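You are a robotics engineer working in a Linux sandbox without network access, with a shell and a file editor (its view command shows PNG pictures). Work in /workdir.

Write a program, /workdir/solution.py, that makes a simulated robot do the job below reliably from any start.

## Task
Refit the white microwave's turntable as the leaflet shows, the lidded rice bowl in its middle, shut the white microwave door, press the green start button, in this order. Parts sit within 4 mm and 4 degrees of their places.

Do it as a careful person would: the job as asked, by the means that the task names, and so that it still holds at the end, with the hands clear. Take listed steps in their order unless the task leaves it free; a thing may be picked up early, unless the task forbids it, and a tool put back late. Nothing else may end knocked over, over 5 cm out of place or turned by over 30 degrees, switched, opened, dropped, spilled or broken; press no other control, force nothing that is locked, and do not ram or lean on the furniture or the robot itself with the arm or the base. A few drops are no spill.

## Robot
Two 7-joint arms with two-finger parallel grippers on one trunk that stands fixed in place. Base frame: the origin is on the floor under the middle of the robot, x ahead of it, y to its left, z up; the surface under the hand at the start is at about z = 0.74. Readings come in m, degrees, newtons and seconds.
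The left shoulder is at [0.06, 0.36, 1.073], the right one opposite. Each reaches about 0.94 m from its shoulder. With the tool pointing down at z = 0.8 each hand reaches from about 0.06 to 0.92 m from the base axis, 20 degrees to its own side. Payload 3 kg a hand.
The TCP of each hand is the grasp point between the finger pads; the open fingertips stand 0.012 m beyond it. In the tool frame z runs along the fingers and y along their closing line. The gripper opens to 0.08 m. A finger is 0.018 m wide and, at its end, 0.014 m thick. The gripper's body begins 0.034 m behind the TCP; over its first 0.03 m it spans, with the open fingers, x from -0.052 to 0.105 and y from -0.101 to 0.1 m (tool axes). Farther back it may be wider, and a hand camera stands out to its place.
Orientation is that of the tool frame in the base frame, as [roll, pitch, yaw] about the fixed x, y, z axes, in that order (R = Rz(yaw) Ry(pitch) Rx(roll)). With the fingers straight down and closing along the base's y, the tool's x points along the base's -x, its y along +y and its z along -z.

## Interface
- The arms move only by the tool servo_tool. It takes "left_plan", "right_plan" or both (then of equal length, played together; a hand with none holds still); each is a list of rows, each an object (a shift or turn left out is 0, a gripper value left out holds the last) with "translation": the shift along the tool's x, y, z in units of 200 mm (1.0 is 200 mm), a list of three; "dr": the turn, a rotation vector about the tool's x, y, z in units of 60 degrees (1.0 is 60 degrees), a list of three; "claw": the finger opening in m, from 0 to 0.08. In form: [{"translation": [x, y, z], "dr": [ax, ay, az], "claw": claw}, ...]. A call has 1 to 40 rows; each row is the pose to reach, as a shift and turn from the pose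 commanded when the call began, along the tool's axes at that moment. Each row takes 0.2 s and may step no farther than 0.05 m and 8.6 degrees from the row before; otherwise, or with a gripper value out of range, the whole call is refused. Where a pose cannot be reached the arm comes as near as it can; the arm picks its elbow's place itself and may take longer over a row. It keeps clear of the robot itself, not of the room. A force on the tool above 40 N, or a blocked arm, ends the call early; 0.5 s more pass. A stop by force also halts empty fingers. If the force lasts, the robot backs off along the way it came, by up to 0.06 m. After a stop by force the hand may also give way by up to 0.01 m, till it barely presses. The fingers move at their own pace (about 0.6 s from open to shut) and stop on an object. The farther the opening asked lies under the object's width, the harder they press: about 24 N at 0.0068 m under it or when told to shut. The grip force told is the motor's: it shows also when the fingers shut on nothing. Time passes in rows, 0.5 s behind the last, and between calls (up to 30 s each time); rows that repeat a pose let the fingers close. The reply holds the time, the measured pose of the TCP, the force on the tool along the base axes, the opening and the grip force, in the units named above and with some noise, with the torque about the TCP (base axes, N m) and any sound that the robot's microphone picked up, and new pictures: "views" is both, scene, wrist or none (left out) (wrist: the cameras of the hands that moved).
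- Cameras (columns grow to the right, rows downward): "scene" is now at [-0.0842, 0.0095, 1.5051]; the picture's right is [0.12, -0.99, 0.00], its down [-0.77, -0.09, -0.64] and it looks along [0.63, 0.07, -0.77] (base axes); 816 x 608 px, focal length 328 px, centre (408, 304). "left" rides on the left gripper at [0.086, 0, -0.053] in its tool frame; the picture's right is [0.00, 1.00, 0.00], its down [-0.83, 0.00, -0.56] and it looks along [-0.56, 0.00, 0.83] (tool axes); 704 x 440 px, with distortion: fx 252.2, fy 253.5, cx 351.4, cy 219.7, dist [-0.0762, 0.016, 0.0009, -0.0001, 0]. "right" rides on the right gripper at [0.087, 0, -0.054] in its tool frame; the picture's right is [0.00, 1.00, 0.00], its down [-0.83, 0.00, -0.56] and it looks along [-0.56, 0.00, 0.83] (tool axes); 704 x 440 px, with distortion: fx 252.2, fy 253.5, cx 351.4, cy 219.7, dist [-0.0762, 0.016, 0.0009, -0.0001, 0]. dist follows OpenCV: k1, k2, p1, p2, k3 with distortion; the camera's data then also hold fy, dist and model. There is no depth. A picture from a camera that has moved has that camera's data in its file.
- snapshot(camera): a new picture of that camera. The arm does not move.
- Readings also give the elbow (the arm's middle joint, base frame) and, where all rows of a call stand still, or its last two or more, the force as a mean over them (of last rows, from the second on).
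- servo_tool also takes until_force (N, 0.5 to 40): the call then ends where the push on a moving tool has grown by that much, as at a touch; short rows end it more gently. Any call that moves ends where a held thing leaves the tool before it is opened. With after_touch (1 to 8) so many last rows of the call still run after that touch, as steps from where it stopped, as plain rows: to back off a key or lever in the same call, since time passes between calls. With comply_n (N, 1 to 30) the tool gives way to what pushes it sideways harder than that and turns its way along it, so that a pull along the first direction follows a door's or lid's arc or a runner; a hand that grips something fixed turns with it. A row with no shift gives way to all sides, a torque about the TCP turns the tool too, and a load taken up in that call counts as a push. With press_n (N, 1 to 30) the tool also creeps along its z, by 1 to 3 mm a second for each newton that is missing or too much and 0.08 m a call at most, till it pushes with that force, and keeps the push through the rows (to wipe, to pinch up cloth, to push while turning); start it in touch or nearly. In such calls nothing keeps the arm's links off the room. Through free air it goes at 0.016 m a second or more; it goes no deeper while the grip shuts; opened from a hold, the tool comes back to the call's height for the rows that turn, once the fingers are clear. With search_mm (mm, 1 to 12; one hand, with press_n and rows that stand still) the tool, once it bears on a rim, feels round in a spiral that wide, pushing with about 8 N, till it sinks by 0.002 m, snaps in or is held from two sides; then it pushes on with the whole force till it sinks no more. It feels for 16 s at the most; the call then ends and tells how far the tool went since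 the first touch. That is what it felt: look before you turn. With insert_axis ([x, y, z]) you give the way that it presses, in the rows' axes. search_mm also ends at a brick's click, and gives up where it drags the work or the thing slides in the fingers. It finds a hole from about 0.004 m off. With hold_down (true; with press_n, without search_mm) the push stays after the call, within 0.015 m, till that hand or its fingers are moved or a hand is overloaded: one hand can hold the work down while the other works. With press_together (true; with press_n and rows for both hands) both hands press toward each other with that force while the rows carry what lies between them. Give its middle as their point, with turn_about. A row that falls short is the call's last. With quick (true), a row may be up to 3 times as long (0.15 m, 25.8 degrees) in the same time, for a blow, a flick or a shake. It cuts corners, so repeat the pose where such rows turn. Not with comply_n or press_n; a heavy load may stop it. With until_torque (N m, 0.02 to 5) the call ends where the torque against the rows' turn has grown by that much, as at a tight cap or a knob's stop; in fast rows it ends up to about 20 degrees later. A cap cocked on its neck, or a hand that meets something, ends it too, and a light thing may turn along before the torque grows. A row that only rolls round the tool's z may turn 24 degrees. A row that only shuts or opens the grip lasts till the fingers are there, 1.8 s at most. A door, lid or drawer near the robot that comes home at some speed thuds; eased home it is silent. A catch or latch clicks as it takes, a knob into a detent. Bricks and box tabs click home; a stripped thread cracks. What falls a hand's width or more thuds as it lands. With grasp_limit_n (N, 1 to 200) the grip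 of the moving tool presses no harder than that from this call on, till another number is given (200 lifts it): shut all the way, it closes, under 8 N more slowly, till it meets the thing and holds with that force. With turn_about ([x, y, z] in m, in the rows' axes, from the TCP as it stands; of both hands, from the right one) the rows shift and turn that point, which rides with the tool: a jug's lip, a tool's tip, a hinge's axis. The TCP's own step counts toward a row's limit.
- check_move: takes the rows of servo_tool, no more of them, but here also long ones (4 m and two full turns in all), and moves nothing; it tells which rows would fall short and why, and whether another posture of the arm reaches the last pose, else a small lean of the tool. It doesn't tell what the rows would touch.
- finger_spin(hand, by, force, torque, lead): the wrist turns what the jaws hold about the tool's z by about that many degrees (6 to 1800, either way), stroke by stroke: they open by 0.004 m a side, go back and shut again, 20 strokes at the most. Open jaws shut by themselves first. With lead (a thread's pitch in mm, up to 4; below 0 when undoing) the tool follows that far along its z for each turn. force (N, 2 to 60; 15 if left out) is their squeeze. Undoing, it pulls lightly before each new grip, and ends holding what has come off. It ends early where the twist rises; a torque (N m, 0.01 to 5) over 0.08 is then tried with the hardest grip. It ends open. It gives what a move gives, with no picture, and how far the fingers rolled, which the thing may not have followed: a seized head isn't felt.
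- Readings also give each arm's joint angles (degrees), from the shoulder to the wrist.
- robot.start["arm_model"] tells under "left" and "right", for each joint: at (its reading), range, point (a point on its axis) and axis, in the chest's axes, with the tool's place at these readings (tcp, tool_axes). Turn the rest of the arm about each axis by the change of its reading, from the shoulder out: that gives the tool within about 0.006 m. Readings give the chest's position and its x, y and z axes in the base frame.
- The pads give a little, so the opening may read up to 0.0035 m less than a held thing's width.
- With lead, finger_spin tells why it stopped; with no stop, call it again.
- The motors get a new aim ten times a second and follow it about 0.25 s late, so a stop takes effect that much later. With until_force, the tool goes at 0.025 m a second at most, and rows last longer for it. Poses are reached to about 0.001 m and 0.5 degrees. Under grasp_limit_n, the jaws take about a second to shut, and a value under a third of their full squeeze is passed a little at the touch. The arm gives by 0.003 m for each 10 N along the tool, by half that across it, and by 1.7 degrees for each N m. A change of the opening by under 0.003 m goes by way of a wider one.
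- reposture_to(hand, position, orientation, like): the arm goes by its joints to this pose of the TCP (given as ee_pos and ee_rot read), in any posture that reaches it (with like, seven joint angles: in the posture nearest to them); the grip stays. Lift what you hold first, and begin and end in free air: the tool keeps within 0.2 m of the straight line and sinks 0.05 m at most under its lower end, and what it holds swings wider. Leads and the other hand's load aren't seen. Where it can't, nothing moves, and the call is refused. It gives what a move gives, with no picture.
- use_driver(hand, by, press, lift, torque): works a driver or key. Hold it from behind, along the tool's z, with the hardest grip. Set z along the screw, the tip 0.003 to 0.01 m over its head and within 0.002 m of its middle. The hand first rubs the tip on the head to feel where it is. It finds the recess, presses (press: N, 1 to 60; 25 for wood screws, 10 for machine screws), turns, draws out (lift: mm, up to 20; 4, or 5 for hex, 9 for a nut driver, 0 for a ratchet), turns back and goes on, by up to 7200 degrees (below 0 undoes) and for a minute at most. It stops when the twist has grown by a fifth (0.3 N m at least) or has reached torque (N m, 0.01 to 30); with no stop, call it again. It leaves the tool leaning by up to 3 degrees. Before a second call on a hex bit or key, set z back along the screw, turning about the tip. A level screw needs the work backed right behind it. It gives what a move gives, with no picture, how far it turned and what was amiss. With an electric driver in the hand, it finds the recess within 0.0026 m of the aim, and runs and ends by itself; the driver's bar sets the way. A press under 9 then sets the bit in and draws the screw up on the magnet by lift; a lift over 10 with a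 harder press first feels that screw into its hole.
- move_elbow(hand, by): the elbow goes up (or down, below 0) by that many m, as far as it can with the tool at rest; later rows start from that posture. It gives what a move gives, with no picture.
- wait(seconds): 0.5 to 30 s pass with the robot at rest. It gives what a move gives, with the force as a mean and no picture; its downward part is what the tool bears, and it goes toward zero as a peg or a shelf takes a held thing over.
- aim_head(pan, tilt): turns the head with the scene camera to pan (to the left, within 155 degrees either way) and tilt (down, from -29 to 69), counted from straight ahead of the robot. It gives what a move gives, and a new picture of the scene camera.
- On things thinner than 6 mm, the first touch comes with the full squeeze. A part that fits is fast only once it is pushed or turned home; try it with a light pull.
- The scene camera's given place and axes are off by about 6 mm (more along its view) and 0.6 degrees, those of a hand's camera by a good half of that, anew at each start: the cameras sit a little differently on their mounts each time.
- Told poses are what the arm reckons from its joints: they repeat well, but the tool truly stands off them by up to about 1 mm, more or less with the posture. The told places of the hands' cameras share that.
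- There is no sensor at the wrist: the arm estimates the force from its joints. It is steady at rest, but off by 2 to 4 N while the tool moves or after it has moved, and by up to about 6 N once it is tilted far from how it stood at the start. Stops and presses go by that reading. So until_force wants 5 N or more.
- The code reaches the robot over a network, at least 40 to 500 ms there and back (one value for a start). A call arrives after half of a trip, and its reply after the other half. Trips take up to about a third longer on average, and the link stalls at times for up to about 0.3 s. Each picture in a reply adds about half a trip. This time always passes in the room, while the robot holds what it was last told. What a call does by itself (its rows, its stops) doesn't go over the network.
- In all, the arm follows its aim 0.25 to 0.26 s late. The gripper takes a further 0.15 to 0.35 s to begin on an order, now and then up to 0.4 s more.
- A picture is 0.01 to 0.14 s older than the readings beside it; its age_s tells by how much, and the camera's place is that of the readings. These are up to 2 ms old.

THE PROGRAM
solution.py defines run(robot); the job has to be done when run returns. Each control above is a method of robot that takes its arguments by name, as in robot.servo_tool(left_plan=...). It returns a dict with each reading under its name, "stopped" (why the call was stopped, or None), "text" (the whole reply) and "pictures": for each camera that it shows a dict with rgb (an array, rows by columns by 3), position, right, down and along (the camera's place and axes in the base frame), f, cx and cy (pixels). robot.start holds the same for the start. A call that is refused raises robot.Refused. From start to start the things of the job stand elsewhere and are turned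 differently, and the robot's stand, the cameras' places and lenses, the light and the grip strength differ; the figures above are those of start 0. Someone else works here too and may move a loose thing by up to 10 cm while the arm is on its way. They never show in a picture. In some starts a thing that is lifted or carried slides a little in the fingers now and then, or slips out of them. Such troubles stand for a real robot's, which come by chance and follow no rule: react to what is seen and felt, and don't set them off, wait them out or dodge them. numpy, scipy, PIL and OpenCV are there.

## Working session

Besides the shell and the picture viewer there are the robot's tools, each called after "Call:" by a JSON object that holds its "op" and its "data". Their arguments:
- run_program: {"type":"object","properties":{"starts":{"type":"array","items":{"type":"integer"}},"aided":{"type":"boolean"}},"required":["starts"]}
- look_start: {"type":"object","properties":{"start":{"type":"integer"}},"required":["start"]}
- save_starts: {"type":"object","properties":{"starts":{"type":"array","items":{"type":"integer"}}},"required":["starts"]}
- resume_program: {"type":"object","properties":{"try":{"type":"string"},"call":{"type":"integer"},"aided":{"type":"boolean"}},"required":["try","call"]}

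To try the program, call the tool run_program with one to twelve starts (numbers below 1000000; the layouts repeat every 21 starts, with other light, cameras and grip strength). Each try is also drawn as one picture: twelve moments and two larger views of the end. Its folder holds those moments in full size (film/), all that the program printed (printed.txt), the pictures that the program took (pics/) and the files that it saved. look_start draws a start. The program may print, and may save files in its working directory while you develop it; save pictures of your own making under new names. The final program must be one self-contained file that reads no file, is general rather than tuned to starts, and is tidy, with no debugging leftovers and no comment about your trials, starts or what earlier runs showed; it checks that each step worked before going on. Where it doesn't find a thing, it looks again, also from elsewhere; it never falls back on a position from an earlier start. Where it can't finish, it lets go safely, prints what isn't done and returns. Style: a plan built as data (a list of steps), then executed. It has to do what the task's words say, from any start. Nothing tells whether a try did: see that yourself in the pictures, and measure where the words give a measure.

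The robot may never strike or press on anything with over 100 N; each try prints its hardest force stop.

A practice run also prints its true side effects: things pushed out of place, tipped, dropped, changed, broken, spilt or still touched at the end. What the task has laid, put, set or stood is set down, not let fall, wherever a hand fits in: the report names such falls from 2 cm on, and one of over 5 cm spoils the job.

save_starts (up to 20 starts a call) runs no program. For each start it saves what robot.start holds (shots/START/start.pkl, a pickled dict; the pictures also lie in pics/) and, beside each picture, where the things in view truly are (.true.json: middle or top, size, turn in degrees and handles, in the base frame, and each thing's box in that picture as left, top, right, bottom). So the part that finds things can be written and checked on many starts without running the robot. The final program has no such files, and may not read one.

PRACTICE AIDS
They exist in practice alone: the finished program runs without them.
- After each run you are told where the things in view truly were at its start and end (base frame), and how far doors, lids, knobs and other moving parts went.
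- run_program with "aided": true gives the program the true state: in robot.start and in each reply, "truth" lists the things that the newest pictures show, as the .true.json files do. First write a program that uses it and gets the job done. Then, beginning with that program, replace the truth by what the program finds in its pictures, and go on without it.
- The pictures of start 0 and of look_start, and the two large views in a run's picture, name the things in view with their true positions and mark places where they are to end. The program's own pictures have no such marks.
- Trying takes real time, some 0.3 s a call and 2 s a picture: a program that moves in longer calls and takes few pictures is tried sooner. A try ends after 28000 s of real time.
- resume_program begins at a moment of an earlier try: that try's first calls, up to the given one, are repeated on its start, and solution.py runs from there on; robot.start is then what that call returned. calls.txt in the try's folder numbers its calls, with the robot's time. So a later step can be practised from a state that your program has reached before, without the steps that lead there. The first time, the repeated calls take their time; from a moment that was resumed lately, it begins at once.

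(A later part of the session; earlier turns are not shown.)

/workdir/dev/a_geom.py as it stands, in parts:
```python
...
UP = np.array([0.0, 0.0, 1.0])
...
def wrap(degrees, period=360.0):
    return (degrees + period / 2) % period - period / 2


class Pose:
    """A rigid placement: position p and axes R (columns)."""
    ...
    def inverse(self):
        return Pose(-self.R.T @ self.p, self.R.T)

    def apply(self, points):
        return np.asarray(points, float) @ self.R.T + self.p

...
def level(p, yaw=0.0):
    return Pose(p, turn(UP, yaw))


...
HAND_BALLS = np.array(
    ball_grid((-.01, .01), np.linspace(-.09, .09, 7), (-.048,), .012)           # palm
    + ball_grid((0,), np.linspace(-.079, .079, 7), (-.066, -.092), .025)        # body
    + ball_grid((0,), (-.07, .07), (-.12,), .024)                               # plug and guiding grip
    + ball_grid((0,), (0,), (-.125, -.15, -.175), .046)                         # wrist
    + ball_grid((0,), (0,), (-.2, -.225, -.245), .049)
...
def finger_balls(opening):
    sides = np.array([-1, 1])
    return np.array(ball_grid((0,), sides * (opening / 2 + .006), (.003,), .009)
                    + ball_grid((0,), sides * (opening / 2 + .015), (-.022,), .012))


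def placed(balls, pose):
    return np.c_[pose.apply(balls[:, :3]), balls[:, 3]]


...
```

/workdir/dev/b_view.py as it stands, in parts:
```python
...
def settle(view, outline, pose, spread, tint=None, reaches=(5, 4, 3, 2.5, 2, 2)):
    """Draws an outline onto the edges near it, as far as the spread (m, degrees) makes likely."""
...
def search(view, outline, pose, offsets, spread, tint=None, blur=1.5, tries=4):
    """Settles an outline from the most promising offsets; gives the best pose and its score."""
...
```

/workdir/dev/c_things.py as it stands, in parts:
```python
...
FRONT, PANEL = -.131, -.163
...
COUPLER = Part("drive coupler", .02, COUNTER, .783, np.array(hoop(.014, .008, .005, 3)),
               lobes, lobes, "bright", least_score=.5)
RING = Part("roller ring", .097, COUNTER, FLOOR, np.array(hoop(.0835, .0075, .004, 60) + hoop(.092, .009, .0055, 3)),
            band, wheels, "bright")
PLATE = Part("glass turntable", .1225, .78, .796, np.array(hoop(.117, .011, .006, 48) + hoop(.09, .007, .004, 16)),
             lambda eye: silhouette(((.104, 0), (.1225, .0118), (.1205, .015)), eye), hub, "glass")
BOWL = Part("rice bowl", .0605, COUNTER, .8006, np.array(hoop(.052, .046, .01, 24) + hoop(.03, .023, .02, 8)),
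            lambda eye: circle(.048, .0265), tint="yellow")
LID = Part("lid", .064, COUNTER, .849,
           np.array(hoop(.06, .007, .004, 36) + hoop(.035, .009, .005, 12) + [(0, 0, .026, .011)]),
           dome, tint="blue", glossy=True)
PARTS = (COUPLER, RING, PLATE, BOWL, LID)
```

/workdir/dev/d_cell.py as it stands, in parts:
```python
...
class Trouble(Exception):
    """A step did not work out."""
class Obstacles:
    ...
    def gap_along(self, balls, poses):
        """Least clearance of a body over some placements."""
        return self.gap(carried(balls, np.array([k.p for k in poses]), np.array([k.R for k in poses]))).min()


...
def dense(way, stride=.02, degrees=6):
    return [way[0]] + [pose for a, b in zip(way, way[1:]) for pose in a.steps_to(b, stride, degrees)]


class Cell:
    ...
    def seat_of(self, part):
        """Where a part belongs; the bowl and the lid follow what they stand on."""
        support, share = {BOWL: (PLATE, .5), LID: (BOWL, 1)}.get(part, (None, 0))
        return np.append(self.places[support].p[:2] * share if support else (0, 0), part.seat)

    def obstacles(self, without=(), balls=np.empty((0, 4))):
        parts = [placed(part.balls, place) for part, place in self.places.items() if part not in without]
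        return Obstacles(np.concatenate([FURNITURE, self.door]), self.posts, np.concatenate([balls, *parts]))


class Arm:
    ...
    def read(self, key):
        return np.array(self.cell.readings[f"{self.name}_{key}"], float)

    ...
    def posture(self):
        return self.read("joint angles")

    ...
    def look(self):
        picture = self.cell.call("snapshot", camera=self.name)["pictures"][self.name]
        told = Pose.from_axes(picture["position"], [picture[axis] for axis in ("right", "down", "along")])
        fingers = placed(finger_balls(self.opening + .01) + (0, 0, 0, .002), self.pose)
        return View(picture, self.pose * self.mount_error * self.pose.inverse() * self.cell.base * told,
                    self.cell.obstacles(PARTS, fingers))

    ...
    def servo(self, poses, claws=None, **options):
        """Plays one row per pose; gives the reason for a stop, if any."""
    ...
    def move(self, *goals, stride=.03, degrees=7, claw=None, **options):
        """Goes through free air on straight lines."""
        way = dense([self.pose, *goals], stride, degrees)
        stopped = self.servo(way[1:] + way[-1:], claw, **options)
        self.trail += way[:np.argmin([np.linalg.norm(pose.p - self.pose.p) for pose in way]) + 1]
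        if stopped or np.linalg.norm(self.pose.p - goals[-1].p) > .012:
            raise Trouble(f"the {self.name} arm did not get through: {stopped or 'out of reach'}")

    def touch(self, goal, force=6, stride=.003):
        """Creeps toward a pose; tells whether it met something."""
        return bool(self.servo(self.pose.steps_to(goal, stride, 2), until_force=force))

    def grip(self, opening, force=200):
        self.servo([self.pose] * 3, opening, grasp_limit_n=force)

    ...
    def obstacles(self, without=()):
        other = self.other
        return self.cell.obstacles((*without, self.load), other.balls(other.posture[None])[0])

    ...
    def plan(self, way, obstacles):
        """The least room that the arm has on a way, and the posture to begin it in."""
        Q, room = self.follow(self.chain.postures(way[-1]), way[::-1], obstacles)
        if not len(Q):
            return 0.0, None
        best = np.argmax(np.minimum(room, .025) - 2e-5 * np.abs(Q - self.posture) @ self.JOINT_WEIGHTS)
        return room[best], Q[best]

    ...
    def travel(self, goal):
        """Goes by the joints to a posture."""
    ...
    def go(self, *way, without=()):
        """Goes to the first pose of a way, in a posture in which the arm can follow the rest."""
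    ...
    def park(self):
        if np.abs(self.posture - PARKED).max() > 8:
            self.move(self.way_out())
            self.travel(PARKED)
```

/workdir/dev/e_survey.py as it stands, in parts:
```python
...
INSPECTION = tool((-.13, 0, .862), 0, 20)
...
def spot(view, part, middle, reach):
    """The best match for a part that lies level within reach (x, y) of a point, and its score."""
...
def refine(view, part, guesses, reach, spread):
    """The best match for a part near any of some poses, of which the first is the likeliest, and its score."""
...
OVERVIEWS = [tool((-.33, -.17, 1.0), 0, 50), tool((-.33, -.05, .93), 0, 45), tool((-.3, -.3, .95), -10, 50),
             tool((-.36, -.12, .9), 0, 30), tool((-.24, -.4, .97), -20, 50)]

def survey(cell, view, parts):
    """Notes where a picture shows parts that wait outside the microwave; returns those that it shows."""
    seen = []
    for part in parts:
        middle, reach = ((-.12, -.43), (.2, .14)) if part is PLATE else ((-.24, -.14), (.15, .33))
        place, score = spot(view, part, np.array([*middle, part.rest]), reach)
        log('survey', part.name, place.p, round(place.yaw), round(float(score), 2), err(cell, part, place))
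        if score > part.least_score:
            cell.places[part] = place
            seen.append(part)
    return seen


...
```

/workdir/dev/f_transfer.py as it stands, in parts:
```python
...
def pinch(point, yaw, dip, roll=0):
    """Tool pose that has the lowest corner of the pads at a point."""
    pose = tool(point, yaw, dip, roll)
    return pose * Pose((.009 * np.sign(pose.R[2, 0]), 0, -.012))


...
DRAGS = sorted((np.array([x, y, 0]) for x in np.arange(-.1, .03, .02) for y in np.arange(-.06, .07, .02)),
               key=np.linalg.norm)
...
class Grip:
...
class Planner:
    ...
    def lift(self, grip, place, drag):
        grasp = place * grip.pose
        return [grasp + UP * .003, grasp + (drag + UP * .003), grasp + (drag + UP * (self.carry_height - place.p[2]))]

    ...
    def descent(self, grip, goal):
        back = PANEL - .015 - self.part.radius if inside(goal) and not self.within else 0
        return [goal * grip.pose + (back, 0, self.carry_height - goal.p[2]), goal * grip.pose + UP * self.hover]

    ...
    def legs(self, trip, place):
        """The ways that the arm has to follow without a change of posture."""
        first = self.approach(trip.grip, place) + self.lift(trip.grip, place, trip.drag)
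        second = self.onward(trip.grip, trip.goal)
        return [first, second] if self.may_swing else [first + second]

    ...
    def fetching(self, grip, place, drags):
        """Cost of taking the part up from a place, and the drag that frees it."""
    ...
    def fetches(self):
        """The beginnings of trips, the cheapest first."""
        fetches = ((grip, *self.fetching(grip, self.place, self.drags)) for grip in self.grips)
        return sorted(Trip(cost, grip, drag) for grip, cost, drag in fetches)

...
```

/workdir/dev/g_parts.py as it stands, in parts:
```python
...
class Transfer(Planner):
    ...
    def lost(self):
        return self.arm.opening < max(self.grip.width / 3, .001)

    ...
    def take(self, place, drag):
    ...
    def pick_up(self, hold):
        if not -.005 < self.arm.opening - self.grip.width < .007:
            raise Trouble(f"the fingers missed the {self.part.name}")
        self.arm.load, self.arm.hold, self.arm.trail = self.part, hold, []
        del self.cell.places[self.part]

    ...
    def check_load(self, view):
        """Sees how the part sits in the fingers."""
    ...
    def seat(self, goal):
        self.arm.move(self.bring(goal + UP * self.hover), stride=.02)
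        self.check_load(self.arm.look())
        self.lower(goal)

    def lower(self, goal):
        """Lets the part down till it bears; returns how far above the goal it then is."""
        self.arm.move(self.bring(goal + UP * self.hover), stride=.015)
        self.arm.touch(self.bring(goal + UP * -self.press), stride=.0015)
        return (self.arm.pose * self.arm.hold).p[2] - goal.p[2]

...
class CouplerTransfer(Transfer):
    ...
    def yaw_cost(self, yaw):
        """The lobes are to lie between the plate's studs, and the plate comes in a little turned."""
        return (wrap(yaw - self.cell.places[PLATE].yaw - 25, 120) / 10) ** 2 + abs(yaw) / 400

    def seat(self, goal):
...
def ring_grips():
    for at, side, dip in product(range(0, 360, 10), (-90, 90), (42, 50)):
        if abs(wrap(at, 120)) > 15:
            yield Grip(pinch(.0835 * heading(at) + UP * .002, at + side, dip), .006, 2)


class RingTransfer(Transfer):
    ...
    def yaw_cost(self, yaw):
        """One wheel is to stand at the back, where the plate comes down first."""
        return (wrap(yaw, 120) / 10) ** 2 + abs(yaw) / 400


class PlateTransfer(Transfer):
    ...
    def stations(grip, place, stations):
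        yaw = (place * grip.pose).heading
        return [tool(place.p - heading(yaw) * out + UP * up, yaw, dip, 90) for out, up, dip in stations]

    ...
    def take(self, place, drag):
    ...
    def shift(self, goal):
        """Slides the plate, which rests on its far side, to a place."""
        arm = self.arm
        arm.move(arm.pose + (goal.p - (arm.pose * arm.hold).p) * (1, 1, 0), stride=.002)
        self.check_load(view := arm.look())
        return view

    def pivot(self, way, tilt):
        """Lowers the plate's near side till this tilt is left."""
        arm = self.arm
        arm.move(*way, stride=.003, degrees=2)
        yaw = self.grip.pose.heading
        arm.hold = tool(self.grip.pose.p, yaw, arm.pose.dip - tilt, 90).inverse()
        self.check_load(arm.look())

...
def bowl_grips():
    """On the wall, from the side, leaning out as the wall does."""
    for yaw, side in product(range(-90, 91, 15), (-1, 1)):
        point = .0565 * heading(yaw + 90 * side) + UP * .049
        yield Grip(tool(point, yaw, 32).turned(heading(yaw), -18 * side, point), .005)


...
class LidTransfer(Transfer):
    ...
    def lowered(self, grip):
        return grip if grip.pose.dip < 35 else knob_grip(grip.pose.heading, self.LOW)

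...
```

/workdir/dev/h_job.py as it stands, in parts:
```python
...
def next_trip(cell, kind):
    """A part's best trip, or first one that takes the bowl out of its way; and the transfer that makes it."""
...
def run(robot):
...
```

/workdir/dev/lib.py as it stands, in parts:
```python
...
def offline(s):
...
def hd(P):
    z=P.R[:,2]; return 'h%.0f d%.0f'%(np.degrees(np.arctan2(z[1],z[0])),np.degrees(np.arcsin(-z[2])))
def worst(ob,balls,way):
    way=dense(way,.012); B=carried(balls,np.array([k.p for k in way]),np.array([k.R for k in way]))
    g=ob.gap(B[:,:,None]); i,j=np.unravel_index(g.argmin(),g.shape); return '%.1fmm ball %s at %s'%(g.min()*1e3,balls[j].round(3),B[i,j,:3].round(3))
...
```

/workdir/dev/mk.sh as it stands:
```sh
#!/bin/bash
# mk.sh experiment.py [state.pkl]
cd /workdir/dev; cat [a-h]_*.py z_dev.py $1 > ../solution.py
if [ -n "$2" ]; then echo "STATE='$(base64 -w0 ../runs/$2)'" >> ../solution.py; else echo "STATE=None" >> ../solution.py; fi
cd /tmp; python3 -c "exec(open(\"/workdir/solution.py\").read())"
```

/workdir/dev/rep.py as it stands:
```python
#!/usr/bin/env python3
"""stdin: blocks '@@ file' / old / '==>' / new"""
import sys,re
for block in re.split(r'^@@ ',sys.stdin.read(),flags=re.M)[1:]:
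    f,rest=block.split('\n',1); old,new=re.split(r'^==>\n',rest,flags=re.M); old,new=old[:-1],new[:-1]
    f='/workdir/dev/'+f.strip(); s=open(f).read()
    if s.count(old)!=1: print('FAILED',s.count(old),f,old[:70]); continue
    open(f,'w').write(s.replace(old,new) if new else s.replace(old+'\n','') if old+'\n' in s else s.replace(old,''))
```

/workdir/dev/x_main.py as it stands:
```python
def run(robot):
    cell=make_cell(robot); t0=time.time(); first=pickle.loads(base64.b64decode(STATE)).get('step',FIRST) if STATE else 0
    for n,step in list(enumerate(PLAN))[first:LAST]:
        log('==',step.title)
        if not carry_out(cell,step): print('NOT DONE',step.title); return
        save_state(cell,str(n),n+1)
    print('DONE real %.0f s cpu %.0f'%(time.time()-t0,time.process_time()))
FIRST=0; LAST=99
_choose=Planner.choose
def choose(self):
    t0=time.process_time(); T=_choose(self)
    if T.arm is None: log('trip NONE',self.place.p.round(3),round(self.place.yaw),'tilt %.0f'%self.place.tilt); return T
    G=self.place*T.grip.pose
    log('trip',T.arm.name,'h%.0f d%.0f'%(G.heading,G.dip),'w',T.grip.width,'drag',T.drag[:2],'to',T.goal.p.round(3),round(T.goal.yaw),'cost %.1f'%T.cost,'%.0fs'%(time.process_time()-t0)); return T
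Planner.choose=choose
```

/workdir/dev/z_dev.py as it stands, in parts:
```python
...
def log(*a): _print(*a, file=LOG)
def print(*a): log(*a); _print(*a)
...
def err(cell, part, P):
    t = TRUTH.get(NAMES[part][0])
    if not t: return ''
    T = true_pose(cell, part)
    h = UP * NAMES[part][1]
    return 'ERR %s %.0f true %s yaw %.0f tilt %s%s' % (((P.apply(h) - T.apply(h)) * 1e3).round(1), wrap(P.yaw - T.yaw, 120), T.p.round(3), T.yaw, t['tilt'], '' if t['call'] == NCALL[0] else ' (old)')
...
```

```bash
cd /workdir/dev; export OMP_NUM_THREADS=1 OPENBLAS_NUM_THREADS=1; python3 rep.py <<'E'
@@ f_transfer.py
def inside(place):
    return place.p[0] > FRONT and abs(place.p[1]) < .15 and place.p[2] > .77


DRAGS
==>
DRAGS
@@ c_things.py
def upright(x, ys, zs, step=.01):
==>
def inside(place):
    return place.p[0] > FRONT and abs(place.p[1]) < .15 and place.p[2] > .77


def upright(x, ys, zs, step=.01):
@@ c_things.py
    def outline(self, view, pose):
==>
    def tint_at(self, pose):
        """Nothing stands out as bright in the white cavity."""
        return None if self.tint == "bright" and inside(pose) else self.tint

    def outline(self, view, pose):
@@ d_cell.py
                    row["claw"] = float(claw)
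==>
                    row["claw"] = float(np.clip(claw, 0, .08))
@@ d_cell.py
        self.trail = []         # where the tool has been since it took the part up
==>
        self.trail = []         # the tool's ways, and the postures left, since it took the part up
@@ d_cell.py
        self.trail += way[:np.argmin([np.linalg.norm(pose.p - self.pose.p) for pose in way]) + 1]
==>
        self.trail.append(way[:np.argmin([np.linalg.norm(pose.p - self.pose.p) for pose in way]) + 1])
@@ d_cell.py
        self.servo([self.pose] * 3, opening, grasp_limit_n=force)
==>
        self.servo([self.pose] * 3, opening, grasp_limit_n=force)

    def retrace(self):
        """Goes back to where it took its load up."""
        for stretch in self.trail[::-1]:
            if isinstance(stretch, list):
                self.servo(dense([self.pose, *stretch[::-1]], .03, 7))
            else:
                self.travel(stretch)
@@ d_cell.py
        """Goes by the joints to a posture."""
==>
        """Goes by the joints to a posture."""
        self.trail.append(self.posture)
@@ e_survey.py
    pose, _ = search(view, part.body(UP), Pose(middle), offsets, spread, part.tint)
==>
    tint = part.tint_at(Pose(middle))
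    pose, _ = search(view, part.body(UP), Pose(middle), offsets, spread, tint)
@@ e_survey.py
    pose, score = settle(view, part.outline(view, pose), pose, spread, part.tint, (3, 2, 2))
==>
    pose, score = settle(view, part.outline(view, pose), pose, spread, tint, (3, 2, 2))
@@ e_survey.py
None if part.glossy else part.tint
==>
None if part.glossy else part.tint_at(guesses[0])
@@ f_transfer.py
    hop = .016              # how far it is lifted to be set right within the cavity
==>
@@ f_transfer.py
        self.cell = cell
        fitted = [part for part, place in cell.places.items() if inside(place)]
        self.around = cell.obstacles([self.part, ignoring, *fitted])
        self.place = cell.places[self.part]
        self.within = inside(self.place)
        if self.within:
            self.hover, self.carry_height = self.hop, self.part.seat + self.hop
            self.drags, self.may_swing = DRAGS[:1], False
==>
        self.cell, self.place = cell, cell.places[self.part]
        self.harmless = [self.part, ignoring, *(part for part, place in cell.places.items() if inside(place))]
        self.around = cell.obstacles(self.harmless)
        self.within = inside(self.place) and self.place.p[2] > self.part.seat - .02
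        if self.within:
            self.drags, self.carry_height = DRAGS[:1], max(self.place.p[2], self.part.seat) + self.hover
@@ g_parts.py
    part, grips, press, hop, fair_cost = RING, list(ring_grips()), .0003, .003, 16
==>
    part, grips, press, fair_cost = RING, list(ring_grips()), .0003, 16
@@ g_parts.py
    part, grips, carry_height, hover, hop = BOWL, list(bowl_grips()), .819, .006, .004
==>
    part, grips, carry_height, hover = BOWL, list(bowl_grips()), .819, .006
@@ g_parts.py
    part, carry_height, hover, hop = LID, .864, .011, .011
==>
    part, carry_height, hover = LID, .864, .011
E
python3 - <<'E'
s=open('/workdir/dev/e_survey.py').read()
i=s.index('def survey(')
s=s[:i]+'''def sighting(view, part, middle, reach):
    """The best match for a part in a region, and its score; it may lean, or lie on something."""
    flat, score = spot(view, part, np.array(middle), reach)
    perched, better = refine(view, part, [flat], .002, (.004, .004, .004, 3, 3, 2))
    if better > score + .03 and (perched.tilt > 3.5 or perched.p[2] > middle[2] + .004):
        log('   perched', perched.p, 'tilt %.1f %.2f>%.2f' % (perched.tilt, better, score))
        return perched, better
    return flat, score


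def note(cell, view, part, regions):
    """Notes where a picture shows a part, and tells whether it does."""
    place, score = max((sighting(view, part, *region) for region in regions), key=lambda fit: fit[1])
    log('inspect' if inside(place) else 'survey', part.name, place.p, round(place.yaw), round(float(score), 2), err(cell, part, place))
    if score > part.least_score:
        cell.places[part] = place
    return score > part.least_score


def waiting_area(part):
    return [((-.12, -.43, part.rest), (.2, .14)) if part is PLATE else ((-.24, -.14, part.rest), (.15, .33))]


def cavity(part):
    heights = {part.seat, min(part.seat, BOWL.seat)}
    return [(UP * part.seat, (.008, .008))] + [((-part.radius / 2, 0, z), (.135 - part.radius / 2, .15 - part.radius))
                                               for z in heights]


def look_from(cell, vantage):
    """A picture from the right hand, taken as near to a pose as there is room."""
    arm = cell.right
    cell.left.park()
    hand, around = np.concatenate([HAND_BALLS, finger_balls(.08)]), arm.obstacles()
    poses = [vantage + (-back, 0, back / 4) for back in np.arange(0, .21, .04)]
    arm.go(next((pose for pose in poses if around.gap_along(hand, [pose]) > .01), poses[-1]))
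    if arm.opening < .07:
        arm.grip(.08)
    return arm.look()


def inspect(cell, part):
    """Looks into the cavity for a part."""
    view = look_from(cell, INSPECTION + ((-.04, 0, .01) if part.seat > PLATE.seat else 0))
    if part is PLATE:
        note(cell, view, RING, cavity(RING)[:1])
    return note(cell, view, part, cavity(part))


def find(cell, part):
    """Looks from one place after another till the part is seen; notes the parts that wait as well."""
    if part in cell.places and inside(cell.places[part]) and inspect(cell, part):
        return
    for vantage in OVERVIEWS:
        view = look_from(cell, vantage)
        for other in PARTS[PARTS.index(part) + 1:]:
            note(cell, view, other, waiting_area(other))
        if note(cell, view, part, waiting_area(part) + cavity(part)):
            return
    if not inspect(cell, part):
        raise Trouble(f"the {part.name} was not found")
'''
open('/workdir/dev/e_survey.py','w').write(s)
E
python3 rep.py <<'E'
@@ h_job.py
        def within():
            return part in cell.places and inside(cell.places[part]) and inspect(cell, part)

        def seated():
            place = cell.places[part]
            return np.linalg.norm(place.p - cell.seat_of(part)) < .0035 and place.tilt < 3.5

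        if not within():
            find(cell, part)
        if not seated():
            transfer, trip = next_trip(cell, kind)
            transfer.run(trip)
            return within() and seated()
        return True
==>
        find(cell, part)
        if seated(cell, part):
            return True
        transfer, trip = next_trip(cell, kind)
        transfer.run(trip)
        return inside(trip.goal) and inspect(cell, part) and seated(cell, part)
@@ h_job.py
def fit(kind):
==>
def seated(cell, part):
    """Whether a part was last seen in its place; the plate must have left the ring in its own."""
    place = cell.places[part]
    return (np.linalg.norm(place.p - cell.seat_of(part)) < .0036 and place.tilt < 3.5
            and (part is not PLATE or seated(cell, RING)))


def fit(kind):
@@ g_parts.py
            arm.servo(dense([arm.pose, *arm.trail[::-1]]))
==>
            arm.retrace()
@@ g_parts.py
    def confirm(self, place):
        """Looks at the part from close by and gives its exact place."""
        seen, score = refine(self.arm.look(), self.part, [place], .01, (.003, .003, 0, 0, 0, 2))
==>
    def watch(self, target):
        """Takes a picture, and makes sure in it that nothing has been moved into the way to a place."""
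        cell, view = self.cell, self.arm.look()
        for other in {RING, BOWL, LID}.intersection(cell.places).difference(self.harmless):
            seen, score = spot(view, other, cell.places[other].p, (.11, .11))
            if score > .42 and np.linalg.norm(seen.p - cell.places[other].p) > .012:
                log('moved', other.name, seen.p, err(cell, other, seen))
                cell.places[other] = seen
                self.around = cell.obstacles(self.harmless)
                if not inside(target) and self.fetching(self.grip, target, DRAGS[:1])[0] == np.inf:
                    raise Trouble(f"the {other.name} has come into the way")
        return view

    def confirm(self, place):
        """Looks at the part from close by and gives its exact place."""
        seen, score = refine(self.watch(place), self.part, [place], .01, (.003, .003, 0, 0, 0, 2))
@@ g_parts.py
            else:
                self.lower(trip.goal)
==>
            else:
                self.check_load(self.watch(trip.goal))
                self.lower(trip.goal)
@@ g_parts.py
        self.take(self.confirm(self.place), trip.drag)
        self.check_load(arm.look())
==>
        self.take(self.confirm(self.place), trip.drag)
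        self.check_load(self.watch(trip.goal))
@@ g_parts.py
        if arm.touch(place * grip.pose):
==>
        if arm.touch(place * grip.pose) and np.linalg.norm(arm.pose.p - (place * grip.pose).p) > .004:
@@ g_parts.py
        if self.lost() or score < .6 * part.least_score:
==>
        if self.lost() or score < .18:
@@ g_parts.py
        self.check_load(self.arm.look())
        self.lower(goal)
==>
        view = self.arm.look()
        self.check_load(view)
        self.lower(goal + self.seat_shift(view))

    def seat_shift(self, view):
        """How far off its expected place a picture shows the seat."""
        return 0
@@ g_parts.py
        return (wrap(yaw, 120) / 10) ** 2 + abs(yaw) / 400
==>
        return (wrap(yaw, 120) / 8) ** 2 + abs(yaw) / 400

    def seat_shift(self, view):
        coupler, score = refine(view, COUPLER, [self.cell.places[COUPLER]], .005, (.003, .003, 0, 0, 0, 2))
        log('   ref', coupler.p, round(float(score), 2))
        return coupler.p * (1, 1, 0) * (score > .4)
@@ g_parts.py
        grasp = place * (self.lowered(grip) if inside(place) else grip).pose
        steps = ((.04, .014), (.008, .009)) if inside(place) else ((.03, .06), (.012, .025))
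==>
        grasp = place * (self.lowered(grip) if self.on_bowl(place) else grip).pose
        steps = ((.04, .014), (.008, .009)) if inside(place) else ((.03, .06), (.012, .025))
@@ g_parts.py
        return super().fetching(grip, place, drags) if inside(place) == (grip.pose.dip < 30) else (np.inf, None)
==>
        return super().fetching(grip, place, drags) if self.on_bowl(place) == (grip.pose.dip < 30) else (np.inf, None)
@@ g_parts.py
    def approach(self, grip, place):
        """In the cavity the camera has to hop over the plate's rim."""
==>
    @staticmethod
    def on_bowl(place):
        return place.p[2] > LID.seat - .02

    def approach(self, grip, place):
        """In the cavity the camera has to hop over the plate's rim."""
@@ g_parts.py
[up, aside, aside + UP * .015, up + (-.27 - place.p[0], 0, .09)]
==>
[up, aside, aside + UP * .015, up + (-.27 - place.p[0], 0, .83 - place.p[2])]
E
cat > t13.py <<'E'
# planning from dropped places
from lib import *
import time
kinds=[CouplerTransfer,RingTransfer,PlateTransfer,BowlTransfer,LidTransfer]
cases={0:[(0.003,0,.793,20),(-.04,0,.782,20),(-.1,.02,.782,50),(.01,.03,.782,80)],1:[(.004,.003,.782,-10),(-.103,-.013,.783,-24),(-.05,0,.785,10)],2:[(.001,.001,.796,20),(-.01,0.003,.806,20)],3:[(.004,.002,.8006,0),(-.06,0,.8006,0)],4:[(.005,0,.852,0),(-.025,0,.855,0),(-.12,0,.8,0),(-.2,0,.74,0)]}
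for s in eval(sys.argv[1]):
  for k in eval(sys.argv[2]):
    for x,y,z,yaw in cases[k]:
        c=offline(s); py=c.places[PLATE].yaw
        for p in PARTS[:k]: c.places[p]=level((0,0,p.seat),round(py+25,-1) if p is COUPLER else 0)
        c.places[PARTS[k]]=P=level((x,y,z),yaw); t,T=next_trip(c,kinds[k])
        if T.arm is None: print(s,t.part.name,P.p,'NONE'); continue
        L=t.legs(T,t.place); way=sum(L,[])
        print(s,t.part.name[-4:],P.p,yaw,T.arm.name[0],hd(way[2]),'to',T.goal.p[:2].round(2),round(T.goal.yaw),hd(way[-3]),'cost %.1f'%T.cost,'room',[round(1e3*T.arm.plan(l,t.around)[0]) for l in L],flush=True)
E
(python3 t13.py [11] 'range(5)' > /tmp/t2.txt 2>&1 &); python3 t13.py [12] 'range(5)' 2>&1 | sed 's/  */ /g'; sleep 5; grep -i 'none\|error' /tmp/t2.txt
```

```text
12 drive coupler [0.003 0. 0.793] NONE
12 pler [-0.04 0. 0.782] 20 r h20 d40 to [0. 0.] 10 h10 d40 cost 5.8 room [15, 27]
12 pler [-0.1 0.02 0.782] 50 r h50 d40 to [0. 0.] 10 h10 d40 cost 6.3 room [25, 27]
12 drive coupler [0.01 0.03 0.782] NONE
12 ring [0.004 0.003 0.782] -10 r h40 d42 to [0. 0.] -10 h40 d42 cost 6.1 room [16, 17]
12 ring [-0.103 -0.013 0.783] -24 r h36 d42 to [0. 0.] -10 h50 d42 cost 7.8 room [28, 25]
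12 ring [-0.05 0. 0.785] 10 r h-40 d42 to [0. 0.] 10 h-40 d42 cost 4.6 room [40, 26]
12 glass turntable [0.001 0.001 0.796] NONE
12 glass turntable [-0.01 0.003 0.806] NONE
12 bowl [0.004 0.002 0.8006] 0 r h-19 d30 to [0. 0.] 0 h-19 d30 cost 2.7 room [24, 29]
12 bowl [-0.06 0. 0.8006] 0 l h34 d30 to [0. 0.] 0 h34 d30 cost 2.5 room [31, 30]
12 lid [0.005 0. 0.852] NONE
12 lid [-0.025 0. 0.855] 0 r h0 d22 to [0. 0.] 0 h0 d22 cost 6.1 room [26, 23]
12 lid [-0.12 0. 0.8 ] 0 r h0 d47 to [0. 0.] -10 h-10 d22 cost 5.3 room [32, 13]
12 lid [-0.2 0. 0.74] 0 r h0 d47 to [0. 0.] -10 h-10 d22 cost 8.3 room [32, 13]
11 drive coupler [0.003 0.    0.793] NONE
11 drive coupler [0.01  0.03  0.782] NONE
11 glass turntable [0.001 0.001 0.796] NONE
11 glass turntable [-0.01   0.003  0.806] NONE
11 lid [0.005 0.    0.852] NONE
```

```bash
cd /workdir/dev; export OMP_NUM_THREADS=1 OPENBLAS_NUM_THREADS=1; python3 rep.py <<'E'
@@ f_transfer.py
max(self.place.p[2], self.part.seat) + self.hover
==>
max(self.place.p[2] + .004, self.part.seat + self.hover)
E
cat > t14.py <<'E'
from lib import *
kinds=[CouplerTransfer,RingTransfer,PlateTransfer,BowlTransfer,LidTransfer]
for k,(x,y,z,yaw) in eval(sys.argv[1]):
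    c=offline(12); py=c.places[PLATE].yaw
    for p in PARTS[:k]: c.places[p]=level((0,0,p.seat),round(py+25,-1) if p is COUPLER else 0)
    c.places[PARTS[k]]=P=level((x,y,z),yaw); t=kinds[k](c); print(t.part.name,P.p,'fetches',[(round(float(f.cost),1),hd(P*f.grip.pose)) for f in t.fetches()[:3]])
    g=min(t.grips,key=lambda g:abs((P*g.pose).heading)+g.pose.dip); S=level(c.seat_of(t.part),yaw)
    for n,w,l in (('app',t.approach(g,P),0),('lift',t.lift(g,P,DRAGS[0]),1),('desc',t.descent(g,S),1)):
        small=np.concatenate([finger_balls(g.width), placed(t.part.balls, g.pose.inverse())]) if l else finger_balls(g.opening)
        print('  ',n,hd(P*g.pose),worst(t.around,HAND_BALLS,w),'|',worst(t.around,small,w))
E
python3 t14.py '[(0,(.003,0,.793,20)),(0,(.01,.03,.782,80)),(2,(.001,.001,.796,20)),(4,(.005,0,.852,0))]' | sed 's/  */ /g'
```

```text
drive coupler [0.003 0. 0.793] fetches [(1.3, 'h20 d40'), (inf, 'h20 d44'), (inf, 'h20 d58')]
 app h2 d58 -56.7mm ball [ 0. 0. -0.2 0.049] at [-0.123 -0.008 1.009] | 16.4mm ball [ 0. -0.028 0.003 0.009] at [0.002 0.024 0.807]
 lift h2 d58 -55.8mm ball [ 0. 0. -0.225 0.049] at [-0.118 -0.008 1.007] | 17.0mm ball [ 0.008 -0.008 0.016 0.005] at [0.016 0.005 0.804]
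 desc h2 d58 -55.8mm ball [ 0. 0. -0.225 0.049] at [-0.121 -0.008 1.007] | 20.0mm ball [ 0.008 -0.008 0.016 0.005] at [0.013 0.005 0.807]
drive coupler [0.01 0.03 0.782] fetches [(inf, 'h80 d40'), (inf, 'h80 d44'), (inf, 'h80 d58')]
 app h2 d58 -56.4mm ball [ 0. 0. -0.225 0.049] at [-0.124 0.03 1.013] | 5.4mm ball [ 0. -0.028 0.003 0.009] at [0.01 0.063 0.796]
 lift h2 d58 -58.7mm ball [ 0. 0. -0.245 0.049] at [-0.12 0.03 1.01] | 6.0mm ball [-0.002 -0.009 0.009 0.005] at [0.012 0.044 0.793]
 desc h2 d58 -55.8mm ball [ 0. 0. -0.225 0.049] at [-0.119 0.001 1.007] | 20.0mm ball [-0.002 -0.009 0.009 0.005] at [0.002 0.014 0.807]
glass turntable [0.001 0.001 0.796] fetches [(inf, 'h-160 d-5'), (inf, 'h-156 d-5'), (inf, 'h-152 d-5')]
 app h0 d-5 14.6mm ball [-0.01 0.09 -0.048 0.012] at [-0.225 0.011 0.767] | 6.2mm ball [0. 0.017 0.003 0.009] at [-0.13 0.001 0.797]
 lift h0 d-5 -11.0mm ball [-0.01 0.09 -0.048 0.012] at [-0.132 0.011 0.776] | -7.2mm ball [0.005 0.012 0.22 0.006] at [ 0.136 -0.004 0.854]
 desc h0 d-5 13.0mm ball [-0.01 0.09 -0.048 0.012] at [-0.156 0.01 0.776] | 16.8mm ball [0.005 0.012 0.22 0.006] at [ 0.112 -0.005 0.853]
lid [0.005 0. 0.852] fetches [(4.5, 'h0 d22'), (inf, 'h-90 d47'), (inf, 'h-90 d22')]
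 app h0 d22 4.0mm ball [ 0. 0. -0.15 0.046] at [-0.148 0. 0.953] | 78.1mm ball [ 0. -0.032 -0.022 0.012] at [-0.061 -0.032 0.91 ]
 lift h0 d22 2.9mm ball [ 0. 0. -0.15 0.046] at [-0.14 0. 0.952] | 66.0mm ball [ 0.002 -0. 0.071 0.004] at [0.065 0. 0.862]
 desc h0 d22 4.1mm ball [ 0. 0. -0.15 0.046] at [-0.145 0. 0.952] | 71.0mm ball [ 0.002 -0. 0.071 0.004] at [0.06 0. 0.867]
```

```bash
cd /workdir/dev; export OMP_NUM_THREADS=1 OPENBLAS_NUM_THREADS=1; python3 rep.py <<'E'
@@ g_parts.py
        raised = self.stations(grip, place, self.RAISE)[-1]
        return [raised] if self.within else [raised, raised + UP * (self.carry_height - raised.p[2])]
==>
        raised = self.stations(grip, place, self.LAY[:1] if self.within else self.RAISE)[-1]
        return [raised] if self.within else [raised, raised + UP * (self.carry_height - raised.p[2])]
@@ g_parts.py
            yield Grip(pinch(tips + UP * .002, side, dip), .0337)
==>
            yield Grip(pinch(tips + UP * .002, side, dip), .0337)
        for skew in (0, -12, 12):
            yield Grip(pinch(tips + UP * .005, side + skew, 36), .0337, 3 + abs(skew) / 12, False)
E
python3 t13.py [12] [0,2,4] | sed 's/  */ /g'
```

```text
12 pler [0.003 0. 0.793] 20 r h20 d40 to [0. 0.] 20 h20 d40 cost 4.7 room [19, 18]
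12 pler [-0.04 0. 0.782] 20 r h20 d40 to [0. 0.] 10 h10 d40 cost 5.8 room [15, 27]
12 pler [-0.1 0.02 0.782] 50 r h50 d40 to [0. 0.] 10 h10 d40 cost 6.3 room [25, 27]
12 pler [0.01 0.03 0.782] 80 r h20 d36 to [0. 0.] 40 h-20 d36 cost 13.0 room [21, 23]
12 glass turntable [0.001 0.001 0.796] NONE
12 able [-0.01 0.003 0.806] 20 r h0 d35 to [0. 0.] 20 h0 d35 cost 0.7 room [54, 47]
12 lid [0.005 0. 0.852] 0 r h0 d22 to [0. 0.] 0 h0 d22 cost 9.7 room [22, 23]
12 lid [-0.025 0. 0.855] 0 r h0 d22 to [0. 0.] 0 h0 d22 cost 5.6 room [26, 23]
12 lid [-0.12 0. 0.8 ] 0 r h0 d47 to [0. 0.] -10 h-10 d22 cost 5.3 room [32, 13]
12 lid [-0.2 0. 0.74] 0 r h0 d47 to [0. 0.] -10 h-10 d22 cost 8.3 room [32, 13]
```

```bash
cd /workdir/dev; export OMP_NUM_THREADS=1 OPENBLAS_NUM_THREADS=1; python3 rep.py <<'E'
@@ g_parts.py
        raised = self.stations(grip, place, self.LAY[:1] if self.within else self.RAISE)[-1]
        return [raised] if self.within else [raised, raised + UP * (self.carry_height - raised.p[2])]
==>
        if self.within:
            return self.stations(grip, place, self.LAY[-2:-4:-1])
        raised = self.stations(grip, place, self.RAISE)[-1]
        return [raised, raised + UP * (self.carry_height - raised.p[2])]
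@@ g_parts.py
        way, between = [], self.cell.base.apply((.1, .05, 0))
==>
        if self.within:
            return self.stations(grip, goal, self.LAY[-3:-2])
        way, between = [], self.cell.base.apply((.1, .05, 0))
@@ g_parts.py
        return [*way, over + (-.11, -.008, .05)] * (not self.within) + [over + UP * .008, over]
==>
        return [*way, over + (-.11, -.008, .05), over + UP * .008, over]

    def crowding(self, way, grip, loaded):
        return super().crowding(way, grip, loaded and not self.within)
@@ g_parts.py
        self.pick_up(grip.pose.inverse())
        arm.move(*self.stations(grip, place, self.LAY[-2::-1] if self.within else self.RAISE), stride=.005, degrees=2)
        arm.move(self.lift(grip, place, drag)[-1], stride=.01)
==>
        self.pick_up(grip.pose.inverse())
        if self.within:
            return self.pivot(self.lift(grip, place, drag), 7)
        arm.move(*self.stations(grip, place, self.RAISE), stride=.005, degrees=2)
        arm.move(self.lift(grip, place, drag)[-1], stride=.01)

    def carry(self, goal):
        """The plate lands short, where it cannot squeeze the ring out, and stays tilted."""
        if not self.within:
            super().carry(goal)
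            self.arm.grip(0, 16)
            self.pivot(self.stations(self.grip, goal + (-.014, 0, 0), self.LAY[:-2]), 7)
@@ g_parts.py
        """The plate lands short, where it cannot squeeze the ring out, and slides on, tilted, over the coupler.
==>
        """The plate slides over the coupler and is let down.
@@ g_parts.py
        arm.grip(0, 16)
        self.pivot(self.stations(self.grip, goal + (-.014, 0, 0), self.LAY[:-2]), 7)
        self.shift(goal + (-.001, 0, 0))
==>
        self.shift(goal + (-.001, 0, 0))
@@ h_job.py
def seated(cell, part):
    """Whether a part was last seen in its place; the plate must have left the ring in its own."""
    place = cell.places[part]
    return (np.linalg.norm(place.p - cell.seat_of(part)) < .0036 and place.tilt < 3.5
            and (part is not PLATE or seated(cell, RING)))


def fit(kind):
==>
def fit(kind):
@@ h_job.py
        if seated(cell, part):
==>
        if kind(cell).done():
@@ h_job.py
inspect(cell, part) and seated(cell, part)
==>
inspect(cell, part) and kind(cell).done()
@@ d_cell.py
    def obstacles(self, without=(), balls=np.empty((0, 4))):
==>
    def seated(self, part):
        place = self.places[part]
        return np.linalg.norm(place.p - self.seat_of(part)) < .0036 and place.tilt < 3.5

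    def obstacles(self, without=(), balls=np.empty((0, 4))):
@@ g_parts.py
    def back_out(self):
==>
    def done(self):
        return self.cell.seated(self.part) and self.yaw_cost(self.place.yaw) < 9

    def back_out(self):
@@ g_parts.py
    def slips(self, pose):
        about = self.arm.pose
==>
    def done(self):
        return super().done() and self.cell.seated(RING)

    def slips(self, pose):
        about = self.arm.pose
E
python3 t13.py [12] [2] | sed 's/  */ /g'; ./mk.sh x_main.py
```

```text
12 able [0.001 0.001 0.796] 20 r h0 d35 to [0. 0.] 20 h0 d35 cost 0.1 room [46, 46]
12 able [-0.01 0.003 0.806] 20 r h0 d35 to [0. 0.] 20 h0 d35 cost 0.1 room [56, 46]
```

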